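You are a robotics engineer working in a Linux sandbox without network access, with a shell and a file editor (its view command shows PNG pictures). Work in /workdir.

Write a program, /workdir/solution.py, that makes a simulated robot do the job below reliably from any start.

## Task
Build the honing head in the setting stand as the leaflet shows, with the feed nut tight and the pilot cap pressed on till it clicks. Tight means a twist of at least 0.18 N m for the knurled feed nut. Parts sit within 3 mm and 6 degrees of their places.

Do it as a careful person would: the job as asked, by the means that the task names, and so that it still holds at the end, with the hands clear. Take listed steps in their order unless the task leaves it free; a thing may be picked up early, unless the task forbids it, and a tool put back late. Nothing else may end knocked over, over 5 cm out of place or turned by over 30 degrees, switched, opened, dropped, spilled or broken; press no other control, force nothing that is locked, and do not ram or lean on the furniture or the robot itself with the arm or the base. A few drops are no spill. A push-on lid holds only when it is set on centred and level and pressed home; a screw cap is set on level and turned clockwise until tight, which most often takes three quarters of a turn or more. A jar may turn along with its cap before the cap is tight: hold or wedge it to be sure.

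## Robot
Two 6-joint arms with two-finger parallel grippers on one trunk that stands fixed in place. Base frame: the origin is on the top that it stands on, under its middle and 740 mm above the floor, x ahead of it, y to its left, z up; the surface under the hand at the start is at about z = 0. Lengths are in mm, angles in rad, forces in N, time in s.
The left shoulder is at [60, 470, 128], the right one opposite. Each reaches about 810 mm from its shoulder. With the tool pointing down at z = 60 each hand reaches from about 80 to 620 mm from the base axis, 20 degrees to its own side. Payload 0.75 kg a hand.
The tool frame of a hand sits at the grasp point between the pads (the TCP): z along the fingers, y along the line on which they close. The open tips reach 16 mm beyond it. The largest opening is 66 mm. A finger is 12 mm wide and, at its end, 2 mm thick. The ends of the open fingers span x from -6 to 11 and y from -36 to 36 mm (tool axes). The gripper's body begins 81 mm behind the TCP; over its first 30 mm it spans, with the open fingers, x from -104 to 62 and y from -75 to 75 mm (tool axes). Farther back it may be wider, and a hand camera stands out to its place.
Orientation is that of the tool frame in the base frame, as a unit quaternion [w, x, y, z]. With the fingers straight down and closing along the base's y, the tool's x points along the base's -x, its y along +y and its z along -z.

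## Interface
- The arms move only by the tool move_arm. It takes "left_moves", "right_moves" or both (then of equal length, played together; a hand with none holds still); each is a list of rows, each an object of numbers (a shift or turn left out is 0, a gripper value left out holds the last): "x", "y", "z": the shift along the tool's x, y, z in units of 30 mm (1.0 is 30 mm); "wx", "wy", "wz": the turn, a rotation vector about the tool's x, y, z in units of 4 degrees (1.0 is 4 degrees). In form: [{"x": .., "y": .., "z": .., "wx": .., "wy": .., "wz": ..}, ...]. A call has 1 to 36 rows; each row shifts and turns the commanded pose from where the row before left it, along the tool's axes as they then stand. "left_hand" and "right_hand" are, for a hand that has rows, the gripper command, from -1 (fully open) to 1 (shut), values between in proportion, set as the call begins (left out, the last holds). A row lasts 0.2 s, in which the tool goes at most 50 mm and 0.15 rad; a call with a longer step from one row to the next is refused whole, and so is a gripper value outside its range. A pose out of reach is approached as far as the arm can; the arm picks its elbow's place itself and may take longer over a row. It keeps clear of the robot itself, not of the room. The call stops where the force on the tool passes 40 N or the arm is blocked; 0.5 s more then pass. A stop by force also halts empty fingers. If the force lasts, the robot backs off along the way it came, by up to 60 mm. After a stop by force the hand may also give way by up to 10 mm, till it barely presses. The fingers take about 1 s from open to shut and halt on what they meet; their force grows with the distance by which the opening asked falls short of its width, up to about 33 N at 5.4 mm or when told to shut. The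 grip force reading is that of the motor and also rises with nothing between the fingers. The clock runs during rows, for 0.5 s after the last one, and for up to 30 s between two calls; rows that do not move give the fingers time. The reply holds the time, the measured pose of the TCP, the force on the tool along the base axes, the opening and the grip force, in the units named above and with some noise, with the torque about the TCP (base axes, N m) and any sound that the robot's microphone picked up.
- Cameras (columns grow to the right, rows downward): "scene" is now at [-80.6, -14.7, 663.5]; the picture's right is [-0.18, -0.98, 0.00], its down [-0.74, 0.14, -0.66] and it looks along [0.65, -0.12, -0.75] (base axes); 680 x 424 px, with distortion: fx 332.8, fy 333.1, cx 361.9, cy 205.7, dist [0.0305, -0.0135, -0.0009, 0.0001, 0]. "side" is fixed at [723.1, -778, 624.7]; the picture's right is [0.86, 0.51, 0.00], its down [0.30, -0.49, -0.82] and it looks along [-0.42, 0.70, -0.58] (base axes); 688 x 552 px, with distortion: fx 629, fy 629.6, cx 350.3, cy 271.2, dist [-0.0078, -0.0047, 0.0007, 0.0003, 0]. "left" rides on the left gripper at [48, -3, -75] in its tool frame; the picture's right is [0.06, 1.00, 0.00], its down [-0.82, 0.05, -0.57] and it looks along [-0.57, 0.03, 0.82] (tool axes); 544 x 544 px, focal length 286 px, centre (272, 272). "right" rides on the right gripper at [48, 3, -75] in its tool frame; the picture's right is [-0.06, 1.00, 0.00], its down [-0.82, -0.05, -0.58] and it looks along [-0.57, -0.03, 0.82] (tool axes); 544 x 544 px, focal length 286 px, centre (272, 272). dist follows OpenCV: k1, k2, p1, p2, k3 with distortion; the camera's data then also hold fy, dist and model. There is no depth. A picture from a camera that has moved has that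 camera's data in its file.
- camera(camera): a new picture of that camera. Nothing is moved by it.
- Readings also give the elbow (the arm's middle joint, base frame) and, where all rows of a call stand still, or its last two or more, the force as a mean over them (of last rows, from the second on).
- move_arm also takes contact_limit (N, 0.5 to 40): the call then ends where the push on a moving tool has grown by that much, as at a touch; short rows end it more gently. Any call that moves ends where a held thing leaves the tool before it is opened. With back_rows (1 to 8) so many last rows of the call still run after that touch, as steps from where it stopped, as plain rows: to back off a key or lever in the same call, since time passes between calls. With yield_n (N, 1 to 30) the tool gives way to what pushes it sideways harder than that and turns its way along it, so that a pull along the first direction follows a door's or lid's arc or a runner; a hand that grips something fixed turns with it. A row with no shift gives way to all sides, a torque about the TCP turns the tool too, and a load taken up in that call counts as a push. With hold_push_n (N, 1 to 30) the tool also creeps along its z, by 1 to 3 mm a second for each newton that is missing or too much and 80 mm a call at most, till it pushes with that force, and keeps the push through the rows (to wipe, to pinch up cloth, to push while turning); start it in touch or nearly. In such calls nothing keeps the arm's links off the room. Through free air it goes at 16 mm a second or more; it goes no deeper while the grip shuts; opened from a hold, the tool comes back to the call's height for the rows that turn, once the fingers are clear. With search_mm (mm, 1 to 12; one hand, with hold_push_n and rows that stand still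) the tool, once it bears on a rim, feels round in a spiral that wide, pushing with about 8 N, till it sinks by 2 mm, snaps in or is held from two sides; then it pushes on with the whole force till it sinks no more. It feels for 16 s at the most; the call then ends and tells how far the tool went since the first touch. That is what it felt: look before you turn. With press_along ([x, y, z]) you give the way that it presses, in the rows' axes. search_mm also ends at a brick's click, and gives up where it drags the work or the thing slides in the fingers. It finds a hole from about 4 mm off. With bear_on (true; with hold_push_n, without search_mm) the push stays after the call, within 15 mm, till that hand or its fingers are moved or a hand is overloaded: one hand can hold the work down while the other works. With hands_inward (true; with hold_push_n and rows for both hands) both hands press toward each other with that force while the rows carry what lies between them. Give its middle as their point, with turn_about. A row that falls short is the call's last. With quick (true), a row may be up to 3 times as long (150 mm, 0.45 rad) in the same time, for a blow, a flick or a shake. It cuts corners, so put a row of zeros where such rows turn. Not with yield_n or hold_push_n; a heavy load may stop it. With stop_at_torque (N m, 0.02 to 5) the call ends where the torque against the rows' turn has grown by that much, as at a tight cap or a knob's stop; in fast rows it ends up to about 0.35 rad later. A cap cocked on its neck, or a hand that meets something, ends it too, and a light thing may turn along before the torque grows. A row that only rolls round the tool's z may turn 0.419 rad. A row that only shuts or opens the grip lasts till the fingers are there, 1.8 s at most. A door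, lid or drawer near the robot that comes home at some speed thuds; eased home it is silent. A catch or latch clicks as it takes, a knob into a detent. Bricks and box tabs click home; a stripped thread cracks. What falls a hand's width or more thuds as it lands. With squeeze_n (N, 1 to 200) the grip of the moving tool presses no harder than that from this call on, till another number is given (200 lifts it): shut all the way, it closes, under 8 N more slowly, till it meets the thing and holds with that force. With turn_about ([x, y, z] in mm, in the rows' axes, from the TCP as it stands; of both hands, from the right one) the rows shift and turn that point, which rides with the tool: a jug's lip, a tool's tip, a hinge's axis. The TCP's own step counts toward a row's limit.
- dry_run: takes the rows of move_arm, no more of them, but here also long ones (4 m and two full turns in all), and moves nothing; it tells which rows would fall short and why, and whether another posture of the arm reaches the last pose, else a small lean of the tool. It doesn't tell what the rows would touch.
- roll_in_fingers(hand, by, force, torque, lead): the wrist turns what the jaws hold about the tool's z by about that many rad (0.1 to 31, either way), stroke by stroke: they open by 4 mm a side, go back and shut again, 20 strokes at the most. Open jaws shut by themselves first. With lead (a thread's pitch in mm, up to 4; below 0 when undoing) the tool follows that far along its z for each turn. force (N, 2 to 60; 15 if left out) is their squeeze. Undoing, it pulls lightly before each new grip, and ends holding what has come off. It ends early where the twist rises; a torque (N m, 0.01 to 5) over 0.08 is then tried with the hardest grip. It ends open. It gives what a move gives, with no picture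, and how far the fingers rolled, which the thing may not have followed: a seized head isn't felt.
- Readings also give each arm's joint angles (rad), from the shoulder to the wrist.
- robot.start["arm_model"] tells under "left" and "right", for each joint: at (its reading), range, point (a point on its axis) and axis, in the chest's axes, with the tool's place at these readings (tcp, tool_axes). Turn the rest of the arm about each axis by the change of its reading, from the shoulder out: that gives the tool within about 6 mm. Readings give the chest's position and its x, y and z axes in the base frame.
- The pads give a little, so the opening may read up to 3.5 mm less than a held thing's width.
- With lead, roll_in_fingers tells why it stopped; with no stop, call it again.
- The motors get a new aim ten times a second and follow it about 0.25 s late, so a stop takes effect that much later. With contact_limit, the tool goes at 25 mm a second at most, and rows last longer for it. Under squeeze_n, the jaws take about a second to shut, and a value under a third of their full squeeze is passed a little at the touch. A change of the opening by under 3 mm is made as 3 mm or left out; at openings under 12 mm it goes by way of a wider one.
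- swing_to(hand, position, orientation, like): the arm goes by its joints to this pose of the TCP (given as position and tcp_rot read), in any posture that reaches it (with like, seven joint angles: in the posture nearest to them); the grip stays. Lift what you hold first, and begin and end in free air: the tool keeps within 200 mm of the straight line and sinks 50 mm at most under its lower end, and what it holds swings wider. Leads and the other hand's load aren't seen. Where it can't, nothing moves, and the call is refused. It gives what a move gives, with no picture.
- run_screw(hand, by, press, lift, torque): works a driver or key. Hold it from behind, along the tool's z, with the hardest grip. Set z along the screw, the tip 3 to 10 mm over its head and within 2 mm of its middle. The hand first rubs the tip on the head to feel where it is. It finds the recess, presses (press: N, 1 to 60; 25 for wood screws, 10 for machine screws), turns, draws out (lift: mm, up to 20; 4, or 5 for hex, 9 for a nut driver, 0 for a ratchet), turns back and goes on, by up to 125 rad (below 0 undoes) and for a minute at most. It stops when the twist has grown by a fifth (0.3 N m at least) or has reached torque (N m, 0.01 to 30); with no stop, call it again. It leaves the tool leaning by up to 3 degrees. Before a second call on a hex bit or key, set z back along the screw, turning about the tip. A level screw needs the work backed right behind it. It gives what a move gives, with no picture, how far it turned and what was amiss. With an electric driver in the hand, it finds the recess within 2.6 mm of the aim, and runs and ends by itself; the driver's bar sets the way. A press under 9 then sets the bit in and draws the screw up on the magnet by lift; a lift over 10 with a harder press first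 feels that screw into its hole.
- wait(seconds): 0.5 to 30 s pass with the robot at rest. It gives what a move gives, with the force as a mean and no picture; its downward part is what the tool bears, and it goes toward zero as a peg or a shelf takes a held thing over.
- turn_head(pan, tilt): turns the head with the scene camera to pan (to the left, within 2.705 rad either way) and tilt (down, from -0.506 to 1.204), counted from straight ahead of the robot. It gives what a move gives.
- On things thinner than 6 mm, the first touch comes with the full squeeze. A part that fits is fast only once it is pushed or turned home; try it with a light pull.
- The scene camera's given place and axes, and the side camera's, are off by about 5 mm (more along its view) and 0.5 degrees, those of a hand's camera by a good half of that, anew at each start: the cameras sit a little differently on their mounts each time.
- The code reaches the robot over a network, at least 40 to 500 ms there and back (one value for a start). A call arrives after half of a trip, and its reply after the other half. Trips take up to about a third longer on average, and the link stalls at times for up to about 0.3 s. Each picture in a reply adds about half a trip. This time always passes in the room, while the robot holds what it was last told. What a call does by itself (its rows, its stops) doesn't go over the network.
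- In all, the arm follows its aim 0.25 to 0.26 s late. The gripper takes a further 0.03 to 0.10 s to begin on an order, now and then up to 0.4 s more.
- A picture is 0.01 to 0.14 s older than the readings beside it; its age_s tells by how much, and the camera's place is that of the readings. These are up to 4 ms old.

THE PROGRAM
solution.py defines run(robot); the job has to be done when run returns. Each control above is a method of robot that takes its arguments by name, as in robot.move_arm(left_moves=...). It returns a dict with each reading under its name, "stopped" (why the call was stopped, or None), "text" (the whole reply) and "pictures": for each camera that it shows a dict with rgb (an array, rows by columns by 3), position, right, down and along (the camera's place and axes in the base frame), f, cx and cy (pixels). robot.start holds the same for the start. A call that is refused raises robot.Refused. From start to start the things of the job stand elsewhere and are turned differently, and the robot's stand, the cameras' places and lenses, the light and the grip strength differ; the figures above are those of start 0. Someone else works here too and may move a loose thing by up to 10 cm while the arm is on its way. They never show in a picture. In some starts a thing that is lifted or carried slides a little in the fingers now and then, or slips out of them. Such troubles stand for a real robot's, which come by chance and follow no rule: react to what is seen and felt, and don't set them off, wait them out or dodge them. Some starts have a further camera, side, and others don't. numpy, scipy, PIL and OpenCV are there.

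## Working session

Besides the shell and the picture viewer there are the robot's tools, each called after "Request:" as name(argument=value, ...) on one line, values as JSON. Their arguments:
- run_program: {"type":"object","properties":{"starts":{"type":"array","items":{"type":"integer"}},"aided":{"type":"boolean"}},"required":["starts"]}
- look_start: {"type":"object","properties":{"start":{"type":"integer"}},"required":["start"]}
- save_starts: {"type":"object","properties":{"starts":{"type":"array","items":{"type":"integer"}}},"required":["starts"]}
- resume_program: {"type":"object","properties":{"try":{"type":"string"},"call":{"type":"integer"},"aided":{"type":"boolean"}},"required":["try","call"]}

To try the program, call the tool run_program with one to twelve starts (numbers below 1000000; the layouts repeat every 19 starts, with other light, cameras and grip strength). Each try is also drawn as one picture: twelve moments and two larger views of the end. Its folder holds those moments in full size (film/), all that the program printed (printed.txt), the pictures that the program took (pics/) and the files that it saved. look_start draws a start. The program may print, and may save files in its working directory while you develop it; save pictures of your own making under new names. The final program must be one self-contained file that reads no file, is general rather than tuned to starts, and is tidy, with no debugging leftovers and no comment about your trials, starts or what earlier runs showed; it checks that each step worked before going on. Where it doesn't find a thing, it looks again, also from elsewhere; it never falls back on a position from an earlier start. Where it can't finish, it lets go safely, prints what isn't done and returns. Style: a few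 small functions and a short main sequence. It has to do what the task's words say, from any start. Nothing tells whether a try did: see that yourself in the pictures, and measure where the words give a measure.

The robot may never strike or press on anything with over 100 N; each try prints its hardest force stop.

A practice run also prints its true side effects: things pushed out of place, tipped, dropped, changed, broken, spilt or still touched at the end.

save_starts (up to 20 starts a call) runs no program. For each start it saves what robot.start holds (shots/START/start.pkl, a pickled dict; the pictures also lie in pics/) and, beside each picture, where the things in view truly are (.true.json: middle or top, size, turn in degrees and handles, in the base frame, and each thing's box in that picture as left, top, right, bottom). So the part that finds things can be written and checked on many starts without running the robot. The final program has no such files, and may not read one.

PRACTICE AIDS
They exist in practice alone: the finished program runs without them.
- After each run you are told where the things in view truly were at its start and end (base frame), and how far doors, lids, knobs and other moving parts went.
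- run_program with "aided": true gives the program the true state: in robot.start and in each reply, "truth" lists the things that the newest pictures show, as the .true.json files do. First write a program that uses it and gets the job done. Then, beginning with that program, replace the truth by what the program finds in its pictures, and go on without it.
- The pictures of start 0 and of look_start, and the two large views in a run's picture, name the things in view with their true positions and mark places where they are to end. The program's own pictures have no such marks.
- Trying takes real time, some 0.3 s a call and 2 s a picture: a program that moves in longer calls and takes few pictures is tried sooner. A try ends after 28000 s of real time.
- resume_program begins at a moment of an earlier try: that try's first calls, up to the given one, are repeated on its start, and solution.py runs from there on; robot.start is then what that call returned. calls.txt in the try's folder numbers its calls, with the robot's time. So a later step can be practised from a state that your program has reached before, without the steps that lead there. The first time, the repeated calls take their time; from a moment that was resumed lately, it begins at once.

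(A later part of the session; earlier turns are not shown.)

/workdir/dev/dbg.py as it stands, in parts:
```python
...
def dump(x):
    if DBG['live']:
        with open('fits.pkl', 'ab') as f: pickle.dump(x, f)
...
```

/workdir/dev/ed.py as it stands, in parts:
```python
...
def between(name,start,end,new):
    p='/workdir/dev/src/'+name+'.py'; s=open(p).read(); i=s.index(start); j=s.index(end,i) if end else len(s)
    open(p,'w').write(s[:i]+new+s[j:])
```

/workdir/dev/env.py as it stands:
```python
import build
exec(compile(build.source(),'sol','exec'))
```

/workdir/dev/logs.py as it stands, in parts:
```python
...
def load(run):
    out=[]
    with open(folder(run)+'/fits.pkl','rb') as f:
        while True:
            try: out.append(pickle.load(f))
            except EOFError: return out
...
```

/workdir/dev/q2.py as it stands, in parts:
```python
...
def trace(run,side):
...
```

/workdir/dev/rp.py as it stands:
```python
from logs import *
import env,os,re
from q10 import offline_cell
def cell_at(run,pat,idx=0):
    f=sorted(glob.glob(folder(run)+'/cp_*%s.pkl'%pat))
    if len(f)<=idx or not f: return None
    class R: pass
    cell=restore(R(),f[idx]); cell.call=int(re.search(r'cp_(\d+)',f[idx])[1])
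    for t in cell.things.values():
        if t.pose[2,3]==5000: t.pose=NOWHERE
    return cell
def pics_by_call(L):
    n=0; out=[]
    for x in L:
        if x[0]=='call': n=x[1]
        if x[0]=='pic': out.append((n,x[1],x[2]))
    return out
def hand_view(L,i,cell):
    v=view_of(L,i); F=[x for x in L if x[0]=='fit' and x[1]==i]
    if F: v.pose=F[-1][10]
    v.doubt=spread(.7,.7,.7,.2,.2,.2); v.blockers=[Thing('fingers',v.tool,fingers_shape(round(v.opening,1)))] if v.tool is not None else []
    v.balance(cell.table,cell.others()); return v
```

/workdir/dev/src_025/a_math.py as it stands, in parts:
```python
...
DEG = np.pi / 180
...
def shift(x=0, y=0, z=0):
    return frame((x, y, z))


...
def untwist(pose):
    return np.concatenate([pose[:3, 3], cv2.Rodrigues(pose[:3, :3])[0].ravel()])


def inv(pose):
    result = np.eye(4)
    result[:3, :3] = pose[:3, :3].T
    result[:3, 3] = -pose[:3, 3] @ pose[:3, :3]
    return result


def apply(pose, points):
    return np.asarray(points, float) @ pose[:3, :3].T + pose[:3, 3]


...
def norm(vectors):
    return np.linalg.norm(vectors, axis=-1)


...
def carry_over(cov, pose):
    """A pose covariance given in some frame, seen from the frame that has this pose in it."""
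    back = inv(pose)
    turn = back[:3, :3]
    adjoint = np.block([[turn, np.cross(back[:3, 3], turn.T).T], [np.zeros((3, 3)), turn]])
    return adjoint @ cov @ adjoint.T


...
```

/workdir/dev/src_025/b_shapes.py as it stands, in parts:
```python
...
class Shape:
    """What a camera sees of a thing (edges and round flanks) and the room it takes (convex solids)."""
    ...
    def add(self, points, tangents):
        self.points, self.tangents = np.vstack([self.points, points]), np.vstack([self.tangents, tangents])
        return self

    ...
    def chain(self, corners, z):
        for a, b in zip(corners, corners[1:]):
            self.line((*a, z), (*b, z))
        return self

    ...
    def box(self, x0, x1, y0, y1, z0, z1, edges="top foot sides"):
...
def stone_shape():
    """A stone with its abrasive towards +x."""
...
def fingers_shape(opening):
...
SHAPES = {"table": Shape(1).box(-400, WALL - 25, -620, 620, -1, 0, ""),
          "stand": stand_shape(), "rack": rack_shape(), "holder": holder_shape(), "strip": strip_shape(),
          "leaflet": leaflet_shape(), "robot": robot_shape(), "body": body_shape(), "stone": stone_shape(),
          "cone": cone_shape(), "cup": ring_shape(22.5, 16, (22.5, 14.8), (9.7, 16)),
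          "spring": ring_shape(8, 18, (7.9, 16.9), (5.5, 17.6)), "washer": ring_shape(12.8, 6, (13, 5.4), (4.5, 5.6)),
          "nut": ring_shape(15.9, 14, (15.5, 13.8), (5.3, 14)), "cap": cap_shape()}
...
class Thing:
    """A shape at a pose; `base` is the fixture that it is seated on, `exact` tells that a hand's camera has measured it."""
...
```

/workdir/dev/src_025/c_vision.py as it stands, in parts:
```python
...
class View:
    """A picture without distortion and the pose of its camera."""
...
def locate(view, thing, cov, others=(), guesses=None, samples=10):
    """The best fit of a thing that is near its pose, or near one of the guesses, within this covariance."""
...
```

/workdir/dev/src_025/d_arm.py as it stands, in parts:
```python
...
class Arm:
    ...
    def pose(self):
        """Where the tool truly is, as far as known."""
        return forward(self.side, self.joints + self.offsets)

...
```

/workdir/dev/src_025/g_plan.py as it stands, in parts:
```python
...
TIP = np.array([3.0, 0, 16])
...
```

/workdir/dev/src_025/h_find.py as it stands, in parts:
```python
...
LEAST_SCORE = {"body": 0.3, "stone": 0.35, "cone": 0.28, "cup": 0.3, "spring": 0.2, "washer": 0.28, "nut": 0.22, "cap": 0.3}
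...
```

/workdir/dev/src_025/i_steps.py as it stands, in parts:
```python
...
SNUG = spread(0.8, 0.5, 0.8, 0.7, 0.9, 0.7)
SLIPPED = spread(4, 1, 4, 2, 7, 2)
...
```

View /workdir/pics/m1.png

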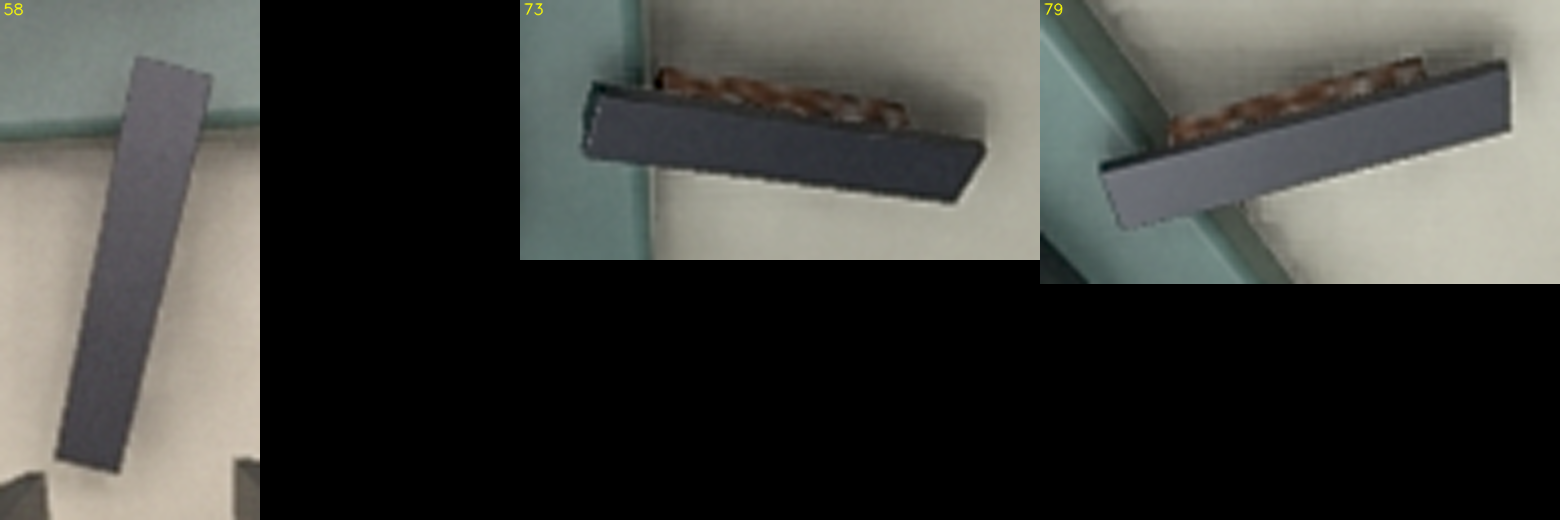

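```bash
cd /workdir/dev; cat ed.py; python3 - <<'E'
from ed import *
between('b_shapes','def stone_shape():','def ring_shape','''def stone_shape():
    """A stone with its abrasive towards +x; both its ends are alike."""
    shape = Shape(1).box(0.4, 5.65, -3.5, 3.5, 11.3, 50.7)
    shape.box(-5.8, -2.85, -5.9, 5.9, 0, 62, "sides").box(-5.8, 0.14, -3.4, 3.4, 0, 62, "")
    half = [(0.14, 3.4), (-2.85, 3.4), (-2.85, 5.9), (-5.8, 5.9)]
    end = half + [(x, -y) for x, y in half[::-1]] + half[:1]
    return shape.chain(end, 0).chain(end, 62)


''')
E
sed -n '/def stone_shape/,/def ring_shape/p' src/b_shapes.py
cat > v1.py <<'E'
# collect the pictures of held parts with their truth
from rp import *
import sys
out=[]
for d in sorted(glob.glob('/workdir/runs/02[1345]_start*')):
    run='%d_%s'%(int(d.split('/')[-1][:3]),d.split('start')[-1])
    try: L=load(run)
    except Exception as e: continue
    true={x[1]:x[2] for x in L if x[0]=='true'}
    pics={x[1]:x for x in L if x[0]=='pic'}
    fits=[x for x in L if x[0]=='fit']
    done=set()
    for a,b in zip(fits,fits[1:]):
        if a[1]==b[1] and a[2][0]==b[2][0] and a[2][0] in LEAST_SCORE and np.allclose(a[2][1],b[2][1]) and a[1] in true and a[1] not in done and pics[a[1]][7] is not None and np.trace(b[3])>3*np.trace(a[3]):
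            done.add(a[1])
            ts=[t for t in true[a[1]] if a[2][0] in t['name'] and (a[2][0]!='body' or 'stand' not in t['name'])]
            mid=apply(a[2][1],SHAPES[a[2][0]].middle)
            if not ts: continue
            t=min(ts,key=lambda t:norm(np.array(t['centre'])-mid))
            e=pics[a[1]]; 
            out.append(dict(run=run,id=a[1],kind=a[2][0],pic=e,pose=a[10],start=a[2][1],others=a[4],truth=t,old=(a[6],a[8],b[6],b[8]),all=true[a[1]]))
    print(run,len(out),flush=True)
pickle.dump(out,open('held.pkl','wb'))
E
OMP_NUM_THREADS=1 python3 v1.py | tail -3; ls -la held.pkl
```

```text
def edit(name,*pairs):
    p='/workdir/dev/src/'+name+'.py'; s=open(p).read()
    for a,b in zip(pairs[::2],pairs[1::2]):
        assert s.count(a)==1,(name,s.count(a),a[:70])
        s=s.replace(a,b)
    open(p,'w').write(s)
def between(name,start,end,new):
    p='/workdir/dev/src/'+name+'.py'; s=open(p).read(); i=s.index(start); j=s.index(end,i) if end else len(s)
    open(p,'w').write(s[:i]+new+s[j:])
def stone_shape():
    """A stone with its abrasive towards +x; both its ends are alike."""
    shape = Shape(1).box(0.4, 5.65, -3.5, 3.5, 11.3, 50.7)
    shape.box(-5.8, -2.85, -5.9, 5.9, 0, 62, "sides").box(-5.8, 0.14, -3.4, 3.4, 0, 62, "")
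    half = [(0.14, 3.4), (-2.85, 3.4), (-2.85, 5.9), (-5.8, 5.9)]
    end = half + [(x, -y) for x, y in half[::-1]] + half[:1]
    return shape.chain(end, 0).chain(end, 62)


def ring_shape(radius, height, rim, bore):
25_128 549
25_129 582
25_131 620
-rw-r--r-- 1 agent agent 239410694 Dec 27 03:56 held.pkl
```

```bash
cd /workdir/dev; cat > v2.py <<'E'
from logs import *
import sys
H=[h for h in pickle.load(open('held.pkl','rb')) if h['kind']==sys.argv[1]]
def mk(h):
    e=h['pic']; pic=dict(e[3]); pic['rgb']=cv2.imdecode(e[4],1); v=View(pic); v.pose=h['pose']; v.tool=v.pose@inv(inv(e[7])@e[5]); v.opening=e[8]; v.id=h['id']
    v.blockers=[Thing('fingers',v.tool,fingers_shape(round(v.opening,1)))]
    return v
def tilt(p): return np.arccos(np.clip(p[2,2],-1,1))/DEG
if __name__=='__main__':
  print(len(H))
  for h in H:
    if len(sys.argv)>2 and not h['run'].startswith(sys.argv[2]): continue
    v=mk(h); gripped=inv(v.tool)@h['start']; others=[Thing(*o) for o in h['others'] if o[0]!='fingers']
    part=Thing(h['kind'],h['start'])
    fits=[locate(v,part,carry_over(d,shift(*-TIP)@gripped),others,samples=s) for d,s in ((SNUG,6),(SLIPPED,16))]
    mid=lambda p: apply(p,part.shape.middle)
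    s='%s #%d w%.0f true z %.0f tilt %.0f | start dz %.1f t %.1f'%(h['run'],h['id'],v.opening,h['truth']['centre'][2],h['truth']['tilt'],mid(h['start'])[2]-h['truth']['centre'][2],tilt(h['start']))
    for f in fits:
        d=untwist(inv(h['start'])@f.pose)
        s+=' | %.2f dz %4.1f t %4.1f [%4.1f %4.1f %4.1f]'%(f.score,mid(f.pose)[2]-h['truth']['centre'][2],tilt(f.pose),d[0],d[2],d[4]/DEG)
    print(s)
E
OMP_NUM_THREADS=1 python3 v2.py stone 25_1 | cut -c4- | head -100
```

```text
114 #23 w11 true z 88 tilt 0 | start dz 0.1 t 0.3 | 0.73 dz  0.7 t  0.5 [ 0.2  0.6  0.2] | 0.75 dz  0.8 t  1.0 [ 0.3  0.7  0.7]
114 #24 w11 true z 166 tilt 1 | start dz 1.2 t 0.8 | 0.77 dz  1.6 t  0.9 [ 0.5  0.3 -0.1] | 0.78 dz  1.7 t  0.4 [ 0.7  0.5  0.4]
114 #25 w11 true z 146 tilt 1 | start dz 0.9 t 0.3 | 0.74 dz  1.3 t  0.4 [ 0.9  0.4 -0.3] | 0.75 dz  1.4 t  0.0 [ 1.1  0.5  0.1]
114 #30 w11 true z 88 tilt 0 | start dz 0.1 t 0.4 | 0.89 dz  0.5 t  0.4 [ 1.1  0.5 -0.7] | 0.90 dz  0.6 t  0.7 [ 1.1  0.6 -1.0]
114 #31 w11 true z 163 tilt 2 | start dz 0.8 t 1.9 | 0.88 dz  1.1 t  1.2 [ 0.9  0.3 -0.6] | 0.90 dz  1.1 t  1.1 [ 1.1  0.3 -0.7]
114 #32 w11 true z 145 tilt 1 | start dz 0.3 t 0.8 | 0.87 dz  0.6 t  0.6 [ 0.5  0.3 -0.2] | 0.90 dz  0.5 t  0.6 [ 1.1  0.3 -0.7]
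114 #37 w11 true z 86 tilt 1 | start dz 0.2 t 0.5 | 0.73 dz  0.9 t  0.6 [ 0.2  0.7  0.1] | 0.75 dz  1.2 t  1.1 [ 0.4  1.0  0.6]
114 #38 w11 true z 172 tilt 1 | start dz 0.6 t 0.4 | 0.76 dz  1.3 t  0.4 [ 0.2  0.7 -0.0] | 0.76 dz  1.5 t  0.6 [ 0.4  0.9  0.4]
114 #39 w11 true z 146 tilt 1 | start dz 0.3 t 0.5 | 0.71 dz  1.0 t  0.7 [ 0.5  0.7 -0.3] | 0.72 dz  1.2 t  0.5 [ 0.7  0.9  0.0]
114 #44 w11 true z 89 tilt 0 | start dz -0.4 t 0.3 | 0.76 dz  0.0 t  0.7 [ 0.1  0.4  0.2] | 0.77 dz  0.1 t  1.1 [ 0.2  0.6  0.7]
114 #45 w11 true z 78 tilt 1 | start dz 0.2 t 0.8 | 0.76 dz  0.3 t  0.5 [ 0.4  0.2  0.0] | 0.77 dz  0.5 t  0.2 [ 0.6  0.3  0.7]
114 #46 w11 true z 71 tilt 0 | start dz 0.6 t 0.6 | 0.74 dz  0.8 t  0.2 [ 0.4  0.2  0.1] | 0.75 dz  0.9 t  0.7 [ 0.6  0.3  0.7]
114 #49 w11 true z 88 tilt 1 | start dz 0.2 t 0.5 | 0.89 dz  0.6 t  0.3 [ 0.1  0.4 -0.2] | 0.90 dz  0.8 t  0.1 [-0.1  0.6 -0.6]
114 #50 w11 true z 170 tilt 1 | start dz 0.2 t 1.0 | 0.87 dz  0.5 t  1.1 [-0.1  0.3 -0.0] | 0.87 dz  0.7 t  0.7 [-0.2  0.5 -0.5]
114 #51 w11 true z 147 tilt 0 | start dz 0.8 t 0.2 | 0.87 dz  1.0 t  0.2 [-0.0  0.2 -0.0] | 0.88 dz  1.2 t  0.5 [-0.1  0.4 -0.3]
115 #23 w11 true z 90 tilt 1 | start dz 0.1 t 0.7 | 0.71 dz  0.3 t  0.9 [ 0.7  0.2 -0.3] | 0.72 dz  0.5 t  1.2 [ 0.9  0.4  0.5]
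115 #24 w11 true z 168 tilt 1 | start dz 1.1 t 0.4 | 0.68 dz  1.2 t  0.7 [ 1.0  0.0 -0.3] | 0.70 dz  1.4 t  0.2 [ 1.2  0.2  0.4]
115 #25 w11 true z 146 tilt 0 | start dz 2.2 t 0.8 | 0.69 dz  2.2 t  0.1 [ 1.2 -0.0 -0.5] | 0.70 dz  2.4 t  0.4 [ 1.5  0.2 -0.2]
115 #30 w11 true z 88 tilt 0 | start dz -0.5 t 0.6 | 0.88 dz -0.2 t  0.5 [ 0.8  0.3 -0.6] | 0.89 dz -0.1 t  0.8 [ 0.7  0.4 -1.1]
115 #31 w11 true z 168 tilt 7 | start dz 2.0 t 1.1 | 0.72 dz  1.3 t  1.6 [-0.9 -0.7  0.2] | 0.89 dz  1.1 t  5.7 [-5.5 -0.9  4.5]
115 #32 w11 true z 146 tilt 1 | start dz 1.4 t 0.5 | 0.84 dz  1.5 t  0.6 [-0.2  0.1 -0.0] | 0.85 dz  1.9 t  1.8 [-0.5  0.5 -1.6]
115 #37 w11 true z 76 tilt 5 | start dz 11.4 t 0.3 | 0.56 dz 11.1 t  0.2 [ 0.2 -0.3  0.4] | 0.66 dz  1.8 t  4.7 [-1.3 -9.5  4.9]
115 #38 w11 true z 169 tilt 6 | start dz 4.9 t 0.4 | 0.62 dz  4.2 t  0.7 [ 1.0 -0.7 -0.3] | 0.68 dz  0.7 t  5.2 [ 3.5 -4.1 -4.8]
115 #39 w11 true z 142 tilt 5 | start dz 5.0 t 0.6 | 0.54 dz  4.3 t  0.3 [ 1.0 -0.7 -0.2] | 0.62 dz  1.0 t  5.3 [ 4.5 -3.9 -5.8]
115 #41 w11 true z 171 tilt 6 | start dz -21.3 t 0.5 | 0.45 dz -20.9 t  0.2 [ 0.3  0.4 -0.3] | 0.51 dz -20.0 t 11.2 [-10.3  1.8 11.1]
115 #42 w11 true z 162 tilt 11 | start dz -16.1 t 0.6 | 0.50 dz -15.9 t  0.2 [ 0.7  0.2 -0.5] | 0.52 dz -15.3 t  9.2 [-7.6  1.1  8.3]
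115 #44 w11 true z 172 tilt 14 | start dz -17.2 t 0.1 | 0.45 dz -16.8 t  0.4 [ 0.7  0.4 -0.4] | 0.46 dz -14.0 t  5.0 [-3.4  3.2  4.7]
115 #45 w11 true z 166 tilt 15 | start dz -17.0 t 0.9 | 0.47 dz -16.6 t  1.4 [ 0.4  0.5 -0.2] | 0.49 dz -14.2 t  2.3 [-0.8  2.8  1.7]
116 #39 w11 true z 89 tilt 0 | start dz 0.2 t 0.4 | 0.76 dz  0.6 t  0.4 [-0.2  0.4  0.0] | 0.76 dz  0.5 t  0.3 [-0.2  0.3 -0.3]
116 #40 w11 true z 170 tilt 0 | start dz 0.7 t 0.2 | 0.72 dz  1.1 t  0.2 [-0.2  0.4 -0.0] | 0.72 dz  1.3 t  0.3 [-0.2  0.5  0.2]
116 #41 w11 true z 148 tilt 0 | start dz 0.8 t 0.2 | 0.64 dz  1.2 t  0.3 [-0.0  0.4 -0.2] | 0.59 dz  2.2 t  5.5 [-4.6  1.5  5.4]
116 #46 w11 true z 87 tilt 0 | start dz -0.2 t 0.3 | 0.89 dz  0.0 t  0.4 [ 0.5  0.3 -0.4] | 0.89 dz  0.2 t  0.6 [ 0.5  0.4 -0.8]
116 #47 w11 true z 171 tilt 1 | start dz 1.0 t 1.1 | 0.86 dz  1.1 t  1.0 [ 0.3  0.1 -0.1] | 0.87 dz  1.2 t  0.8 [ 0.4  0.2 -0.4]
116 #48 w11 true z 144 tilt 1 | start dz 1.1 t 0.4 | 0.87 dz  1.2 t  0.5 [ 0.2  0.1 -0.1] | 0.87 dz  1.2 t  0.7 [ 0.4  0.1 -0.3]
116 #53 w11 true z 90 tilt 1 | start dz -0.2 t 1.1 | 0.90 dz  0.2 t  0.8 [ 0.5  0.4 -0.3] | 0.90 dz  0.4 t  0.7 [ 0.4  0.6 -0.7]
116 #54 w11 true z 170 tilt 1 | start dz 0.7 t 0.8 | 0.87 dz  1.0 t  0.6 [ 0.2  0.4 -0.1] | 0.87 dz  1.3 t  0.1 [ 0.4  0.6 -0.8]
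116 #55 w11 true z 146 tilt 0 | start dz 0.8 t 0.4 | 0.88 dz  1.2 t  0.3 [ 0.3  0.3 -0.1] | 0.89 dz  1.4 t  0.5 [ 0.4  0.5 -0.7]
116 #60 w11 true z 89 tilt 0 | start dz 0.6 t 0.1 | 0.74 dz  1.0 t  0.4 [ 0.1  0.4  0.0] | 0.79 dz  1.1 t  0.5 [ 0.2  0.5  0.2]
116 #61 w11 true z 170 tilt 1 | start dz 1.0 t 0.8 | 0.76 dz  1.2 t  0.9 [ 0.4  0.2 -0.1] | 0.77 dz  1.3 t  0.7 [ 0.5  0.3  0.1]
116 #62 w11 true z 146 tilt 1 | start dz 1.4 t 0.6 | 0.75 dz  1.6 t  0.3 [ 0.6  0.2 -0.3] | 0.75 dz  1.7 t  0.3 [ 0.7  0.3 -0.1]
117 #23 w12 true z 83 tilt 5 | start dz 6.3 t 0.7 | 0.65 dz  5.2 t  0.2 [ 1.2 -1.2 -0.7] | 0.72 dz  1.1 t  4.5 [-2.7 -5.2  3.8]
117 #24 w11 true z 161 tilt 3 | start dz 6.5 t 1.3 | 0.61 dz  5.6 t  1.1 [ 0.1 -0.9  0.2] | 0.70 dz  1.1 t  3.3 [-2.1 -5.2  4.5]
117 #25 w11 true z 142 tilt 4 | start dz 7.9 t 0.4 | 0.65 dz  7.5 t  0.3 [-0.0 -0.4  0.1] | 0.69 dz  2.5 t  3.2 [-1.8 -5.4  3.2]
117 #27 w11 true z 139 tilt 2 | start dz 7.6 t 1.3 | 0.65 dz  8.5 t  1.1 [-0.5  0.9  0.2] | 0.66 dz  9.6 t  2.5 [-2.2  2.0  3.8]
117 #28 w11 true z 140 tilt 4 | start dz 7.9 t 0.3 | 0.66 dz  7.9 t  0.2 [-0.1  0.0  0.1] | 0.68 dz  8.0 t  2.3 [-1.6  0.1  2.5]
117 #30 w11 true z 140 tilt 3 | start dz 6.5 t 1.8 | 0.61 dz  7.9 t  1.5 [-0.8  1.4  0.2] | 0.67 dz  1.3 t  3.9 [-3.6 -5.1  5.6]
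117 #31 w11 true z 138 tilt 5 | start dz 7.8 t 1.1 | 0.61 dz  8.1 t  0.6 [-0.2  0.3  0.0] | 0.64 dz  8.2 t  2.6 [-2.4  0.5  2.9]
117 #33 w11 true z 141 tilt 2 | start dz 6.9 t 1.1 | 0.64 dz  6.9 t  0.8 [ 0.2 -0.1  0.0] | 0.68 dz  2.0 t  1.4 [-0.7 -4.9  2.1]
117 #34 w11 true z 141 tilt 3 | start dz 7.6 t 0.9 | 0.65 dz  7.3 t  0.4 [-0.1 -0.3  0.2] | 0.70 dz  2.7 t  3.2 [-1.1 -4.9  3.2]
117 #36 w11 true z 141 tilt 2 | start dz 6.7 t 1.3 | 0.64 dz  7.1 t  0.7 [-0.6  0.5  0.5] | 0.66 dz  8.3 t  0.1 [-0.1  1.6  1.1]
117 #37 w11 true z 143 tilt 3 | start dz 6.9 t 1.1 | 0.65 dz  7.1 t  0.5 [-0.1  0.2  0.1] | 0.69 dz  2.4 t  2.2 [-1.1 -4.4  2.7]
117 #42 w11 true z 88 tilt 1 | start dz -0.2 t 0.6 | 0.89 dz  0.4 t  0.6 [ 0.2  0.6 -0.0] | 0.90 dz  0.5 t  0.6 [ 0.2  0.6 -0.1]
117 #43 w11 true z 169 tilt 1 | start dz 0.3 t 0.8 | 0.87 dz  0.9 t  0.8 [ 0.1  0.5 -0.0] | 0.88 dz  1.0 t  0.6 [ 0.0  0.6 -0.2]
117 #44 w11 true z 146 tilt 1 | start dz -0.6 t 0.2 | 0.86 dz -0.1 t  0.2 [ 0.1  0.5 -0.0] | 0.86 dz  0.1 t  0.4 [-0.1  0.7 -0.5]
117 #49 w11 true z 87 tilt 1 | start dz 0.5 t 0.3 | 0.76 dz  0.8 t  0.7 [-0.4  0.2  0.3] | 0.76 dz  0.9 t  0.9 [-0.3  0.3  0.5]
117 #50 w11 true z 170 tilt 0 | start dz 2.1 t 0.8 | 0.75 dz  1.4 t  0.1 [-0.8 -0.6  0.7] | 0.77 dz  1.5 t  0.4 [-0.8 -0.5  1.1]
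117 #51 w11 true z 147 tilt 0 | start dz 1.8 t 0.8 | 0.66 dz  2.0 t  0.6 [ 0.0  0.2  0.1] | 0.75 dz  1.2 t  0.2 [-0.6 -0.6  0.7]
117 #56 w11 true z 87 tilt 0 | start dz 0.9 t 0.3 | 0.76 dz  1.1 t  0.4 [ 0.2  0.2  0.1] | 0.78 dz  1.3 t  0.6 [ 0.3  0.4  0.2]
117 #57 w11 true z 174 tilt 1 | start dz 1.0 t 0.5 | 0.74 dz  1.3 t  0.6 [ 0.1  0.2  0.0] | 0.77 dz  1.4 t  0.4 [ 0.2  0.3  0.2]
117 #58 w11 true z 146 tilt 1 | start dz 0.7 t 0.5 | 0.70 dz  1.0 t  0.5 [ 0.3  0.3 -0.1] | 0.69 dz  1.4 t  2.2 [-1.6  0.8  2.6]
118 #23 w11 true z 89 tilt 1 | start dz -0.4 t 0.7 | 0.69 dz  0.2 t  1.2 [-0.0  0.6  0.1] | 0.75 dz  0.2 t  1.2 [-0.0  0.6  0.2]
118 #24 w11 true z 170 tilt 1 | start dz 0.9 t 0.9 | 0.69 dz  1.3 t  0.8 [ 0.2  0.4 -0.1] | 0.77 dz  1.2 t  1.1 [ 0.1  0.3 -0.3]
118 #25 w11 true z 147 tilt 0 | start dz 1.2 t 0.9 | 0.65 dz  1.7 t  0.3 [ 0.6  0.5 -0.4] | 0.70 dz  1.5 t  0.6 [ 0.5  0.4 -0.7]
118 #30 w11 true z 88 tilt 1 | start dz 1.0 t 0.6 | 0.88 dz -0.4 t  0.9 [-1.2 -1.5  0.4] | 0.90 dz -0.6 t  1.2 [-1.1 -1.7  0.7]
118 #31 w11 true z 171 tilt 1 | start dz 2.9 t 0.2 | 0.78 dz  2.3 t  0.2 [-0.6 -0.6  0.1] | 0.89 dz  1.1 t  0.8 [-1.3 -1.8  0.8]
118 #32 w11 true z 147 tilt 0 | start dz 0.6 t 0.3 | 0.88 dz  0.6 t  0.2 [ 0.1 -0.0 -0.0] | 0.89 dz  0.6 t  0.2 [ 0.2 -0.1 -0.0]
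118 #37 w11 true z 89 tilt 0 | start dz -0.1 t 1.1 | 0.68 dz  0.4 t  0.6 [-0.9  0.4  0.8] | 0.76 dz  0.7 t  0.8 [-0.8  0.8  1.7]
118 #38 w11 true z 170 tilt 0 | start dz 0.8 t 0.9 | 0.67 dz  1.2 t  0.3 [-0.5  0.4  0.4] | 0.77 dz  1.4 t  0.7 [-0.9  0.6  1.5]
118 #39 w11 true z 148 tilt 1 | start dz 0.3 t 0.5 | 0.66 dz  0.7 t  0.1 [-0.5  0.5  0.4] | 0.70 dz  1.2 t  3.4 [-2.7  1.0  3.8]
118 #44 w11 true z 89 tilt 0 | start dz -0.5 t 0.6 | 0.90 dz  0.0 t  0.6 [ 0.2  0.5 -0.0] | 0.90 dz  0.1 t  0.6 [ 0.1  0.6 -0.1]
118 #45 w11 true z 170 tilt 0 | start dz 0.7 t 0.5 | 0.76 dz  1.1 t  0.5 [-0.1  0.4  0.0] | 0.76 dz  1.4 t  0.6 [-1.0  0.7  0.2]
118 #46 w11 true z 148 tilt 0 | start dz 0.6 t 0.2 | 0.85 dz  1.0 t  0.3 [ 0.0  0.4  0.0] | 0.86 dz  1.2 t  0.3 [-0.1  0.6 -0.3]
119 #23 w11 true z 88 tilt 0 | start dz -0.6 t 0.3 | 0.69 dz -0.2 t  0.3 [-0.6  0.3  0.5] | 0.70 dz  0.0 t  1.0 [-0.5  0.6  1.2]
119 #24 w11 true z 167 tilt 0 | start dz 0.5 t 0.5 | 0.67 dz  0.7 t  0.2 [-0.4  0.2  0.4] | 0.71 dz  1.0 t  0.6 [-0.2  0.5  1.0]
119 #25 w11 true z 148 tilt 1 | start dz 0.6 t 0.6 | 0.66 dz  0.8 t  0.6 [-0.0  0.2  0.1] | 0.70 dz  1.0 t  1.0 [ 0.2  0.4  0.6]
119 #30 w11 true z 87 tilt 1 | start dz -0.2 t 0.6 | 0.88 dz -0.1 t  0.5 [-0.2  0.1  0.1] | 0.89 dz  0.0 t  0.3 [-0.3  0.2 -0.1]
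119 #31 w11 true z 168 tilt 1 | start dz -1.1 t 0.8 | 0.87 dz -1.1 t  0.8 [-0.1  0.1 -0.0] | 0.88 dz -0.9 t  0.3 [-0.0  0.2 -0.5]
119 #32 w11 true z 148 tilt 0 | start dz 0.4 t 0.3 | 0.87 dz  0.5 t  0.2 [-0.0  0.1 -0.0] | 0.88 dz  0.6 t  0.8 [ 0.2  0.2 -0.6]
119 #37 w11 true z 89 tilt 0 | start dz -0.1 t 0.5 | 0.70 dz -0.0 t  0.6 [-0.0  0.1  0.1] | 0.71 dz  0.3 t  1.2 [ 0.2  0.3  0.8]
119 #38 w11 true z 171 tilt 1 | start dz 0.1 t 0.5 | 0.68 dz  0.2 t  0.3 [ 0.1  0.1  0.2] | 0.69 dz  0.6 t  0.6 [ 0.3  0.4  0.9]
119 #39 w11 true z 149 tilt 1 | start dz -0.0 t 0.2 | 0.65 dz  0.1 t  0.3 [ 0.4  0.1 -0.1] | 0.66 dz  0.3 t  0.2 [ 0.6  0.3  0.4]
119 #44 w11 true z 88 tilt 0 | start dz -0.3 t 0.4 | 0.90 dz -0.1 t  0.5 [ 0.4  0.1 -0.2] | 0.90 dz -0.2 t  0.5 [ 0.4  0.0 -0.1]
119 #45 w11 true z 169 tilt 1 | start dz -0.0 t 0.8 | 0.83 dz  0.0 t  0.6 [ 0.2  0.0 -0.1] | 0.83 dz  0.1 t  0.5 [ 0.3  0.1 -0.3]
119 #46 w11 true z 148 tilt 1 | start dz 0.8 t 0.4 | 0.85 dz  0.8 t  0.3 [ 0.2  0.0 -0.1] | 0.85 dz  0.8 t  0.3 [ 0.2  0.0 -0.2]
122 #23 w11 true z 89 tilt 0 | start dz 0.1 t 0.9 | 0.70 dz  0.4 t  1.1 [-0.1  0.4  0.1] | 0.70 dz  0.6 t  1.4 [ 0.0  0.5  0.5]
122 #24 w11 true z 168 tilt 1 | start dz 1.8 t 0.9 | 0.68 dz  2.0 t  1.0 [ 0.1  0.2 -0.0] | 0.68 dz  2.1 t  0.8 [ 0.2  0.3  0.2]
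122 #25 w11 true z 147 tilt 1 | start dz 1.8 t 0.2 | 0.63 dz  2.0 t  0.5 [ 0.5  0.2 -0.4] | 0.61 dz  2.1 t  1.7 [-1.4  0.3  1.8]
122 #30 w11 true z 89 tilt 0 | start dz -0.1 t 1.0 | 0.87 dz  0.3 t  1.5 [-0.9  0.4  0.5] | 0.88 dz  0.6 t  1.1 [-1.2  0.7  0.2]
122 #31 w11 true z 171 tilt 0 | start dz 0.2 t 0.2 | 0.81 dz  0.5 t  0.4 [-1.0  0.3  0.4] | 0.82 dz  0.9 t  0.3 [-1.5  0.6  0.1]
122 #32 w11 true z 146 tilt 1 | start dz 0.4 t 0.2 | 0.84 dz  0.5 t  0.2 [-0.5  0.1  0.3] | 0.85 dz  0.9 t  0.2 [-1.3  0.5  0.1]
122 #37 w11 true z 90 tilt 1 | start dz -0.6 t 0.7 | 0.66 dz -0.0 t  1.6 [-0.1  0.6  0.2] | 0.67 dz  0.3 t  2.0 [ 0.1  0.9  0.7]
122 #38 w11 true z 171 tilt 1 | start dz 0.3 t 1.3 | 0.61 dz  0.9 t  0.3 [ 0.1  0.6  0.2] | 0.64 dz  1.3 t  0.5 [ 0.4  1.1  0.9]
122 #39 w11 true z 150 tilt 1 | start dz -0.1 t 0.7 | 0.65 dz  0.4 t  0.4 [ 0.3  0.5 -0.2] | 0.66 dz  0.6 t  0.4 [ 0.5  0.7  0.1]
122 #44 w11 true z 89 tilt 0 | start dz -0.9 t 1.0 | 0.88 dz -0.3 t  1.1 [-0.0  0.6  0.1] | 0.88 dz -0.2 t  1.0 [-0.1  0.7  0.0]
122 #45 w11 true z 171 tilt 1 | start dz -0.9 t 0.8 | 0.85 dz -0.4 t  0.6 [-0.0  0.4  0.1] | 0.86 dz -0.4 t  0.6 [-0.1  0.5  0.1]
122 #46 w11 true z 150 tilt 1 | start dz -0.7 t 0.5 | 0.83 dz -0.3 t  0.6 [-0.0  0.4  0.1] | 0.84 dz -0.1 t  0.8 [-0.1  0.6 -0.1]
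122 #48 w11 true z 150 tilt 2 | start dz -0.5 t 0.5 | 0.77 dz  0.2 t  0.7 [-0.6  0.7  0.5] | 0.82 dz  0.3 t  1.4 [-2.0  0.8  1.6]
122 #49 w11 true z 148 tilt 2 | start dz -0.5 t 0.9 | 0.80 dz  0.2 t  0.7 [-0.2  0.7  0.3] | 0.83 dz  0.2 t  1.1 [-2.0  0.7  1.9]
122 #51 w11 true z 153 tilt 3 | start dz -0.7 t 0.2 | 0.79 dz -0.0 t  0.6 [-0.4  0.7  0.4] | 0.83 dz -0.1 t  2.1 [-1.9  0.7  2.0]
```

```bash
cd /workdir/runs; ls -d 0[12]*_start* | sed 's/_start.*//' | uniq -c | tr '\n' ' '; echo; for d in 02[0-4]_start*; do echo -n "$d: "; grep "TROUBLE\|left the tool\|thud\|SLIPPED" $d/log.txt 2>/dev/null | sed 's/ cpu.*//; s/   SLIPPED/S/; s/== TROUBLE//; s/| call \([0-9]*\).*/@\1/' | cut -c1-70 | tr '\n' ' ' | cut -c1-330; echo; done
```

```text
      6 010       1 011       1 012       1 013       1 014       1 015       1 016       1 017       1 018       1 019       1 020       1 021       9 022      10 023      12 024      12 025 
020_start16: 
021_start0: S S S 

022_start1: S S S S S 

022_start10: S S S  no grasp fits it @312  the fingers did not close on it @327  the fingers did not close on it @348  no grasp fits it @356  no grasp fits it @362  no grasp fits it @368  no grasp fits it @374  no grasp fits it @380 

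022_start11: S S S  it is not where it was seen @294 S S 

022_start13: S S S 

022_start14:  no grasp fits it @28  no grasp fits it @34  no grasp fits it @40  no grasp fits it @47  no grasp fits it @53  no grasp fits it @59  no grasp fits it @65  no grasp fits it @71 

022_start16: S S  it is not where it was seen @491 

022_start17: S S S S    >> 237 move_arm stopped in row 3 (right hand): the held thing left   stopped in row 3 (right hand): the held thing left the tool; the comm  no grasp fits it @246  no grasp fits it @252  no grasp fits it @259  no grasp fits it @266  no grasp fits it @273  no grasp fits it @280  no grasp fits it @287 

022_start4:  no grasp fits it @279  not found @285  no grasp fits it @291  not found @297  the fingers did not close on it @321  not found @331  not found @337  it is not where it was seen @348 

022_start5: S 

023_start19: 
023_start21: 
023_start22: 
023_start25: 
023_start26: 
023_start27: 
023_start28: 
023_start31: 
023_start34: 
023_start37: 
024_start114:  no grasp fits it @254  no grasp fits it @262  no grasp fits it @271  no grasp fits it @279  no clear way for the right arm @285  no clear way for the right arm @291  no grasp fits it @298  no grasp fits it @313  no grasp fits it @327 

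024_start115:  it is not where it was seen @109  no grasp fits it @140  no grasp fits it @156  no grasp fits it @176  no grasp fits it @185  no clear way for the right arm @209  no clear way for the right arm @214  no grasp fits it @221  no grasp fits it @240 

024_start116: S S  it does not go in @159  it does not go in @249  it does not go in @335  it does not go in @423 S  it does not go in @510 S  it does not go in @589 S S S  it does not go in @672 S  it does not go in @750  there is no place to set it down @751  there is no place to set it down @752  there is no place to set it down @753  ther

024_start117:  stopped in row 4 (right hand): the force on the tool passed its limit  there is no place to set it down @46  there is no place to set it down @47  there is no place to set it down @48  there is no place to set it down @49  there is no place to set it down @50  there is no place to set it down @51  there is no place to set it do

024_start118:  stopped in row 6 (left hand): the force on the tool passed its limit   stopped in row 17 (left hand): the force on the tool passed its limit  stopped in row 6 (left hand): the force on the tool passed its limit   stopped in row 6 (left hand): the force on the tool passed its limit   stopped in row 6 (left hand): the force on th

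024_start119:  no clear way for the right arm @57 S S  no grasp fits it @160  no grasp fits it @184  no grasp fits it @208  no grasp fits it @254  no grasp fits it @278  no grasp fits it @301  no clear way for the left arm @338  no grasp fits it @371 

024_start122:  no clear way for the left arm @59  the fingers did not close on it @116  stopped in row 6 (right hand): the force on the tool passed its limit  it is nowhere to be seen @370  it is nowhere to be seen @556  no grasp fits it @572  stopped in row 15 (right hand): the force on the tool passed its limi  no grasp fits it @707  it is 

024_start124:  no grasp fits it @109  no grasp fits it @117  no grasp fits it @132  no grasp fits it @140  no clear way for the left arm @146  no grasp fits it @161  no grasp fits it @168  no grasp fits it @175  no grasp fits it @182 

024_start126:  it is nowhere to be seen @283  no grasp fits it @479  no clear way for the right arm @485  no grasp fits it @537  no grasp fits it @545  no grasp fits it @553  no clear way for the right arm @558  no clear way for the right arm @563  no grasp fits it @570 

024_start128: S  no grasp fits it @133  no grasp fits it @141  no grasp fits it @149  no grasp fits it @157  no grasp fits it @165  no grasp fits it @173  no grasp fits it @187  no grasp fits it @194  no grasp fits it @201 

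024_start129:  no grasp fits it @267  no grasp fits it @276  no grasp fits it @285  no grasp fits it @307  no grasp fits it @315  no grasp fits it @323  no grasp fits it @330  no grasp fits it @351  no grasp fits it @358 

024_start131:  stopped in row 5 (left hand): the force on the tool passed its limit   stopped in row 4 (left hand): the force on the tool passed its limit   stopped in row 5 (left hand): the force on the tool passed its limit   no grasp fits it @276  stopped in row 3 (left hand): the force on the tool passed its limit   stopped in row 7 (left
```

```bash
cd /workdir/dev; cat > seg.sh <<'E'
#!/bin/bash
# seg.sh RUN START 'from-regex' 'to-regex' [nth]
awk -v a="$3" -v b="$4" -v n="${5:-1}" '$0~a{c++} c>=n{print; if($0~b && seen) exit; seen=1}' /workdir/runs/$(printf %03d $1)_start$2/log.txt | grep -v "sight\|travel\|fit #[0-9]* \(stand\|rack\|holder\|strip\|leaflet\)" | python3 -c "
import sys,re
for l in sys.stdin:
    l=re.sub(r' cpu.*','',l.rstrip())
    if 'TRUTH stone' in l:
        ts=eval(l.split('stone',1)[1]); l='   TRUTH '+str([t for t in ts if t[0][2] not in (37,79) or t[2]])
    l=re.sub(r'\s+',' ',l).replace('[ ','[')
    print(l[:${W:-110}])
"
E
chmod +x seg.sh; ./seg.sh 25 122 '^grasp stone' '== setting in the stone' 4 | head -64
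```

```text
grasp stone left 2.71 [-0.61 -0. -0.79] 11.80 to body
 grip 25.80 26.00 0.10
 fit #43 stone 0.76 152 [0.5 0.05 0.05] [-0.05 0.2 0.1 ]
 confirm 0.76 0.40
 TRUTH []
 glide [0.05 -0.26 1.63] [4.3, -4.0, -0.7]
 glide [0.05 0.35 -0.46] [1.2, -0.4, 2.5]
 glide [-0.06 0.68 -0.88] [1.3, -0.6, 2.7]
 grip 0 10.90 27.00
 fit #44 stone 0.88 177 [-0.01 -0.11 0.58] [0.03 0.12 -0.09]
 fit #44 stone 0.88 178 [-0.09 -0.14 0.68] [0.05 0.02 -0.48]
== stone picked | call 170 t 297.90
 TRUTH [([189.0, 216.0, 89.0], -180.0, 0)]
 fit #45 stone 0.85 158 [-0.04 -0.3 0.41] [-0.21 0.1 -0.07]
 fit #45 stone 0.86 158 [-0.13 -0.35 0.48] [-0.23 0.08 -0.43]
 fit #45 body 0.62 157 [0.06 -2.07 0. ] [-0.08 0.02 -0.1 ]
 glide [-0.31 -0.63 1.97] [1.3, -10.3, 1.8]
 fit #46 stone 0.83 142 [-0.01 -0.32 0.41] [-0.22 0.07 -0.05]
 fit #46 stone 0.84 142 [-0.09 -0.34 0.55] [-0.22 -0.13 -0.32]
 fit #46 body 0.49 209 [0.11 -2.27 0.32] [-0.08 0. -0.15]
 glide [-0.42 -0.01 1.17] [1.5, -12.0, 1.6]
 TRUTH [([235.0, -50.0, 142.0], 0.0, 0)]
 glide [-0.55 0.42 1.48] [0.4, -1.9, 0.4]
 lower 56.50 57.98 [-0.55 0.42] [0.4, -1.9, 0.4]
 glide [-0.57 -0.9 -0.24] [0.0, -1.8, 1.7]
 lower 52.50 52.26 [-0.57 -0.9 ] [0.0, -1.8, 1.7]
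 glide [-0.38 -0.8 2.66] [-0.2, -0.5, 6.3]
 lower 48.50 51.16 [-0.38 -0.8 ] [-0.2, -0.5, 6.3]
 glide [-0.3 -1.1 6.65] [-1.2, -1.2, 12.3]
 lower 44.50 51.15 [-0.3 -1.1] [-1.2, -1.2, 12.3]
 glide [1.98 -1.55 10.63] [-0.2, 5.3, 14.5]
 lower 40.50 51.13 [1.98 -1.55] [-0.2, 5.3, 14.5]
== BLOCKED | call 180 t 314.90
 TRUTH [([236.0, -51.0, 131.0], -1.0, 1)]
 fit #48 stone 0.77 108 [-0.55 -0.05 0.69] [0.1 0.45 -0.04]
 fit #48 stone 0.82 112 [-2.02 -0.24 0.82] [-0.09 1.55 -0.31]
 fit #48 body 0.56 218 [-0.11 -2.22 -0.2 ] [-0.13 0.03 -0.06]
 glide [-1.59 -1.12 0.67] [0.2, -7.9, 1.0]
 fit #49 stone 0.80 138 [-0.25 -0.21 0.66] [-0.11 0.3 -0.1 ]
 fit #49 stone 0.83 138 [-2. -0.19 0.67] [-0.03 1.91 -0.49]
 fit #49 body 0.51 216 [0.1 -2.2 0.22] [-0.1 0.02 0.02]
 glide [-0.68 0.55 -4.95] [-0.9, -1.5, 2.2]
 glide [-0.52 0.4 -6.93] [0.3, 2.4, 1.8]
 TRUTH [([234.0, -50.0, 133.0], -1.0, 2)]
 glide [1.28 -1.13 -5.18] [-1.2, -7.0, 6.6]
 lower 56.50 51.32 [1.28 -1.13] [-1.2, -7.0, 6.6]
 glide [1.4 -1.14 -1.16] [0.7, -4.0, 5.5]
 lower 52.50 51.34 [1.4 -1.14] [0.7, -4.0, 5.5]
 glide [1.4 -1.07 2.84] [0.5, -7.9, 8.7]
 lower 48.50 51.34 [1.4 -1.07] [0.5, -7.9, 8.7]
 glide [1.41 -1.07 7.13] [0.9, -5.7, 10.2]
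 lower 44.50 51.63 [1.41 -1.07] [0.9, -5.7, 10.2]
 glide [1.5 -1.19 11.02] [0.2, -4.6, 13.9]
 lower 40.50 51.52 [1.5 -1.19] [0.2, -4.6, 13.9]
== BLOCKED | call 192 t 325.40
 TRUTH [([236.0, -51.0, 131.0], -1.0, 1)]
 fit #51 stone 0.79 114 [-0.42 -0.25 0.73] [-0.11 0.41 -0.04]
 fit #51 stone 0.82 115 [-1.94 -0.46 0.68] [-0.36 1.97 -0.4 ]
 fit #51 body 0.50 214 [0.18 -2.22 -0.01] [-0.08 0.01 0.11]
 glide [-1.54 -0.54 1.34] [1.1, -1.3, 1.0]
 fit #52 stone 0.82 141 [-0.16 -0.44 0.71] [-0.37 0.26 -0.08]
 fit #52 stone 0.84 141 [-2.01 -0.45 0.65] [-0.35 2.11 -0.46]
 fit #52 body 0.50 206 [0.32 -2.5 0.09] [-0.14 0.02 -0.09]
 glide [1.23 1.2 -7.43] [-0.1, 0.8, 0.7]
```

```bash
cd /workdir/dev; ./seg.sh 25 128 '^grasp stone' '== setting in the stone' 2 | sed -n '9,36p'; echo; ./seg.sh 25 131 '^grasp stone' '^grasp stone' 4 | grep -v "^ fit\|^ stance"| sed -n '7,70p'
```

```text
 glide [0.48 0.03 -0. ] [1.2, 0.2, 1.8]
 grip 0 10.90 32.20
 fit #30 stone 0.84 183 [0.25 0.51 0.25] [0.13 -0.09 0.05]
 fit #30 stone 0.85 182 [0.31 0.55 0.19] [0.1 0.07 0.53]
== stone picked | call 113 t 189.80
 TRUTH [([189.0, 265.0, 87.0], 180.0, 0)]
 fit #31 stone 0.82 174 [0.5 0.4 0.2] [-0.03 -0.3 0.08]
 fit #31 stone 0.83 176 [1.48 0.52 0.43] [0.03 -1.66 0.71]
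 fit #31 body 0.57 135 [0.54 -0.22 -0.07] [-0.12 -0.01 -0. ]
 glide [0.41 0.06 -0.6 ] [0.0, -0.2, 3.3]
 fit #32 stone 0.78 155 [0.1 0.41 0.04] [-0.01 0.01 0.07]
 fit #32 stone 0.83 142 [-0.7 0.39 0.73] [-0.17 1.86 0.66]
 fit #32 body 0.62 236 [0.37 -0.08 -0.03] [-0.08 0. -0.42]
 glide [-0.71 -1.46 0.19] [-1.1, -1.6, 1.9]
 glide [-1.6 -0.32 -1.05] [0.1, 0.9, 1.9]
 glide [-0.89 0.64 -2.05] [0.4, 1.0, 1.1]
 glide [-0.41 0.37 -2.17] [-0.4, 0.0, 1.0]
 TRUTH [([219.0, -66.0, 137.0], -93.0, 1)]
 glide [0.57 -0.2 1.13] [-0.4, 0.3, 1.4]
 lower 56.50 57.63 [0.57 -0.2 ] [-0.4, 0.3, 1.4]
 glide [1.98 -0.55 0.32] [0.1, -0.4, 2.5]
 lower 52.50 52.82 [1.98 -0.55] [0.1, -0.4, 2.5]
 glide [2.15 -2.01 4.22] [0.8, -2.0, 6.6]
 lower 48.50 52.72 [2.15 -2.01] [0.8, -2.0, 6.6]
 glide [2.16 -2.21 8.19] [0.3, -1.2, 7.8]
 lower 44.50 52.69 [2.16 -2.21] [0.3, -1.2, 7.8]
== BLOCKED | call 125 t 206.20
 TRUTH [([222.0, -68.0, 131.0], -93.0, 0)]

 glide [-0.89 -1.02 -0.6 ] [0.8, -0.6, 2.4]
 glide [-0.01 -0.04 -1.18] [1.1, 0.4, 1.9]
 glide [0.1 0.15 0.95] [0.1, 0.2, 2.3]
 grip 0 10.80 32.90
== stone picked | call 183 t 294.90
 TRUTH [([140.0, 217.0, 89.0], 180.0, 1)]
 glide [-0.59 0.53 -0.34] [0.7, 0.8, 1.6]
 glide [-0.43 1.25 0.52] [-0.9, -0.8, 2.2]
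 glide [-0.39 1.63 0.01] [0.8, 0.7, 1.0]
 glide [-0.49 1.76 -1.2 ] [-1.4, 1.0, 1.2]
 glide [0.17 0.46 -1.65] [-0.5, 1.4, 1.0]
 TRUTH [([139.0, 215.0, 62.0], -90.0, 0)]
 glide [1.49 -1.73 1.48] [-0.8, -1.1, 2.3]
 lower 23.00 24.48 [1.49 -1.73] [-0.8, -1.1, 2.3]
 glide [1.66 -0.53 0.94] [0.2, 0.2, 2.8]
 lower 19.00 19.94 [1.66 -0.53] [0.2, 0.2, 2.8]
 glide [-0.66 -1.2 0.09] [-0.4, -1.7, 2.0]
 lower 15.00 15.09 [-0.66 -1.2 ] [-0.4, -1.7, 2.0]
 lower 6.00 8.95 [0.17 -2.97] [-0.6, 1.8, 7.0]
 lower -0.95 8.79 [2.15 -7.8 ] [-1.9, 7.9, 19.8]
== BLOCKED | call 196 t 309.40
 TRUTH [([141.0, 209.0, 46.0], -90.0, 1)]
 glide [-0.62 -0.71 2.48] [2.3, -2.7, 0.5]
 glide [0.33 -0.36 -1.48] [0.0, 0.4, 3.0]
 TRUTH [([140.0, 214.0, 62.0], -90.0, 1)]
 glide [-0.04 0.72 -1.11] [0.2, -0.8, 1.3]
 lower 23.00 21.89 [-0.04 0.72] [0.2, -0.8, 1.3]
 glide [0.41 -0.47 -0.04] [0.4, -0.1, 2.3]
 lower 19.00 18.96 [0.41 -0.47] [0.4, -0.1, 2.3]
 glide [-0.86 0.84 0.23] [0.4, -0.8, 2.3]
 lower 15.00 15.23 [-0.86 0.84] [0.4, -0.8, 2.3]
 lower 6.00 5.90 [-0.13 0.11] [0.4, 0.6, 3.3]
 lower 2.10 1.89 [-0.78 1.06] [0.6, -0.4, 2.9]
 grip 16.80 16.80 0.10
measured stone 0.72 [133.79 215.95 40.71] [0.01 -0.01 1. ] None
 TRUTH [([139.0, 213.0, 37.0], -90.0, 6)]
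== again | call 211 t 323.30
spotted stone 0.84 [285.97 -341. 31. ]
 TRUTH [([139.0, 213.0, 37.0], -90.0, 6)]
measured stone 0.67 [147.58 202.45 31.64] [-0.01 1. 0. ] None
 TRUTH [([139.0, 213.0, 37.0], -90.0, 6)]
== TROUBLE no grasp fits it | call 225 t 350.60
== trouble | call 225 t 350.60
 grip 26.80 26.80 0.00
 grip 26.80 26.80 0.10
measured stone 0.58 [134.22 214.11 37.7 ] [0.01 -0.09 1. ] rack
 TRUTH [([139.0, 213.0, 37.0], -90.0, 6)]
grasp stone right 2.71 [-0.02 0.57 -0.82] 11.80 to body
```

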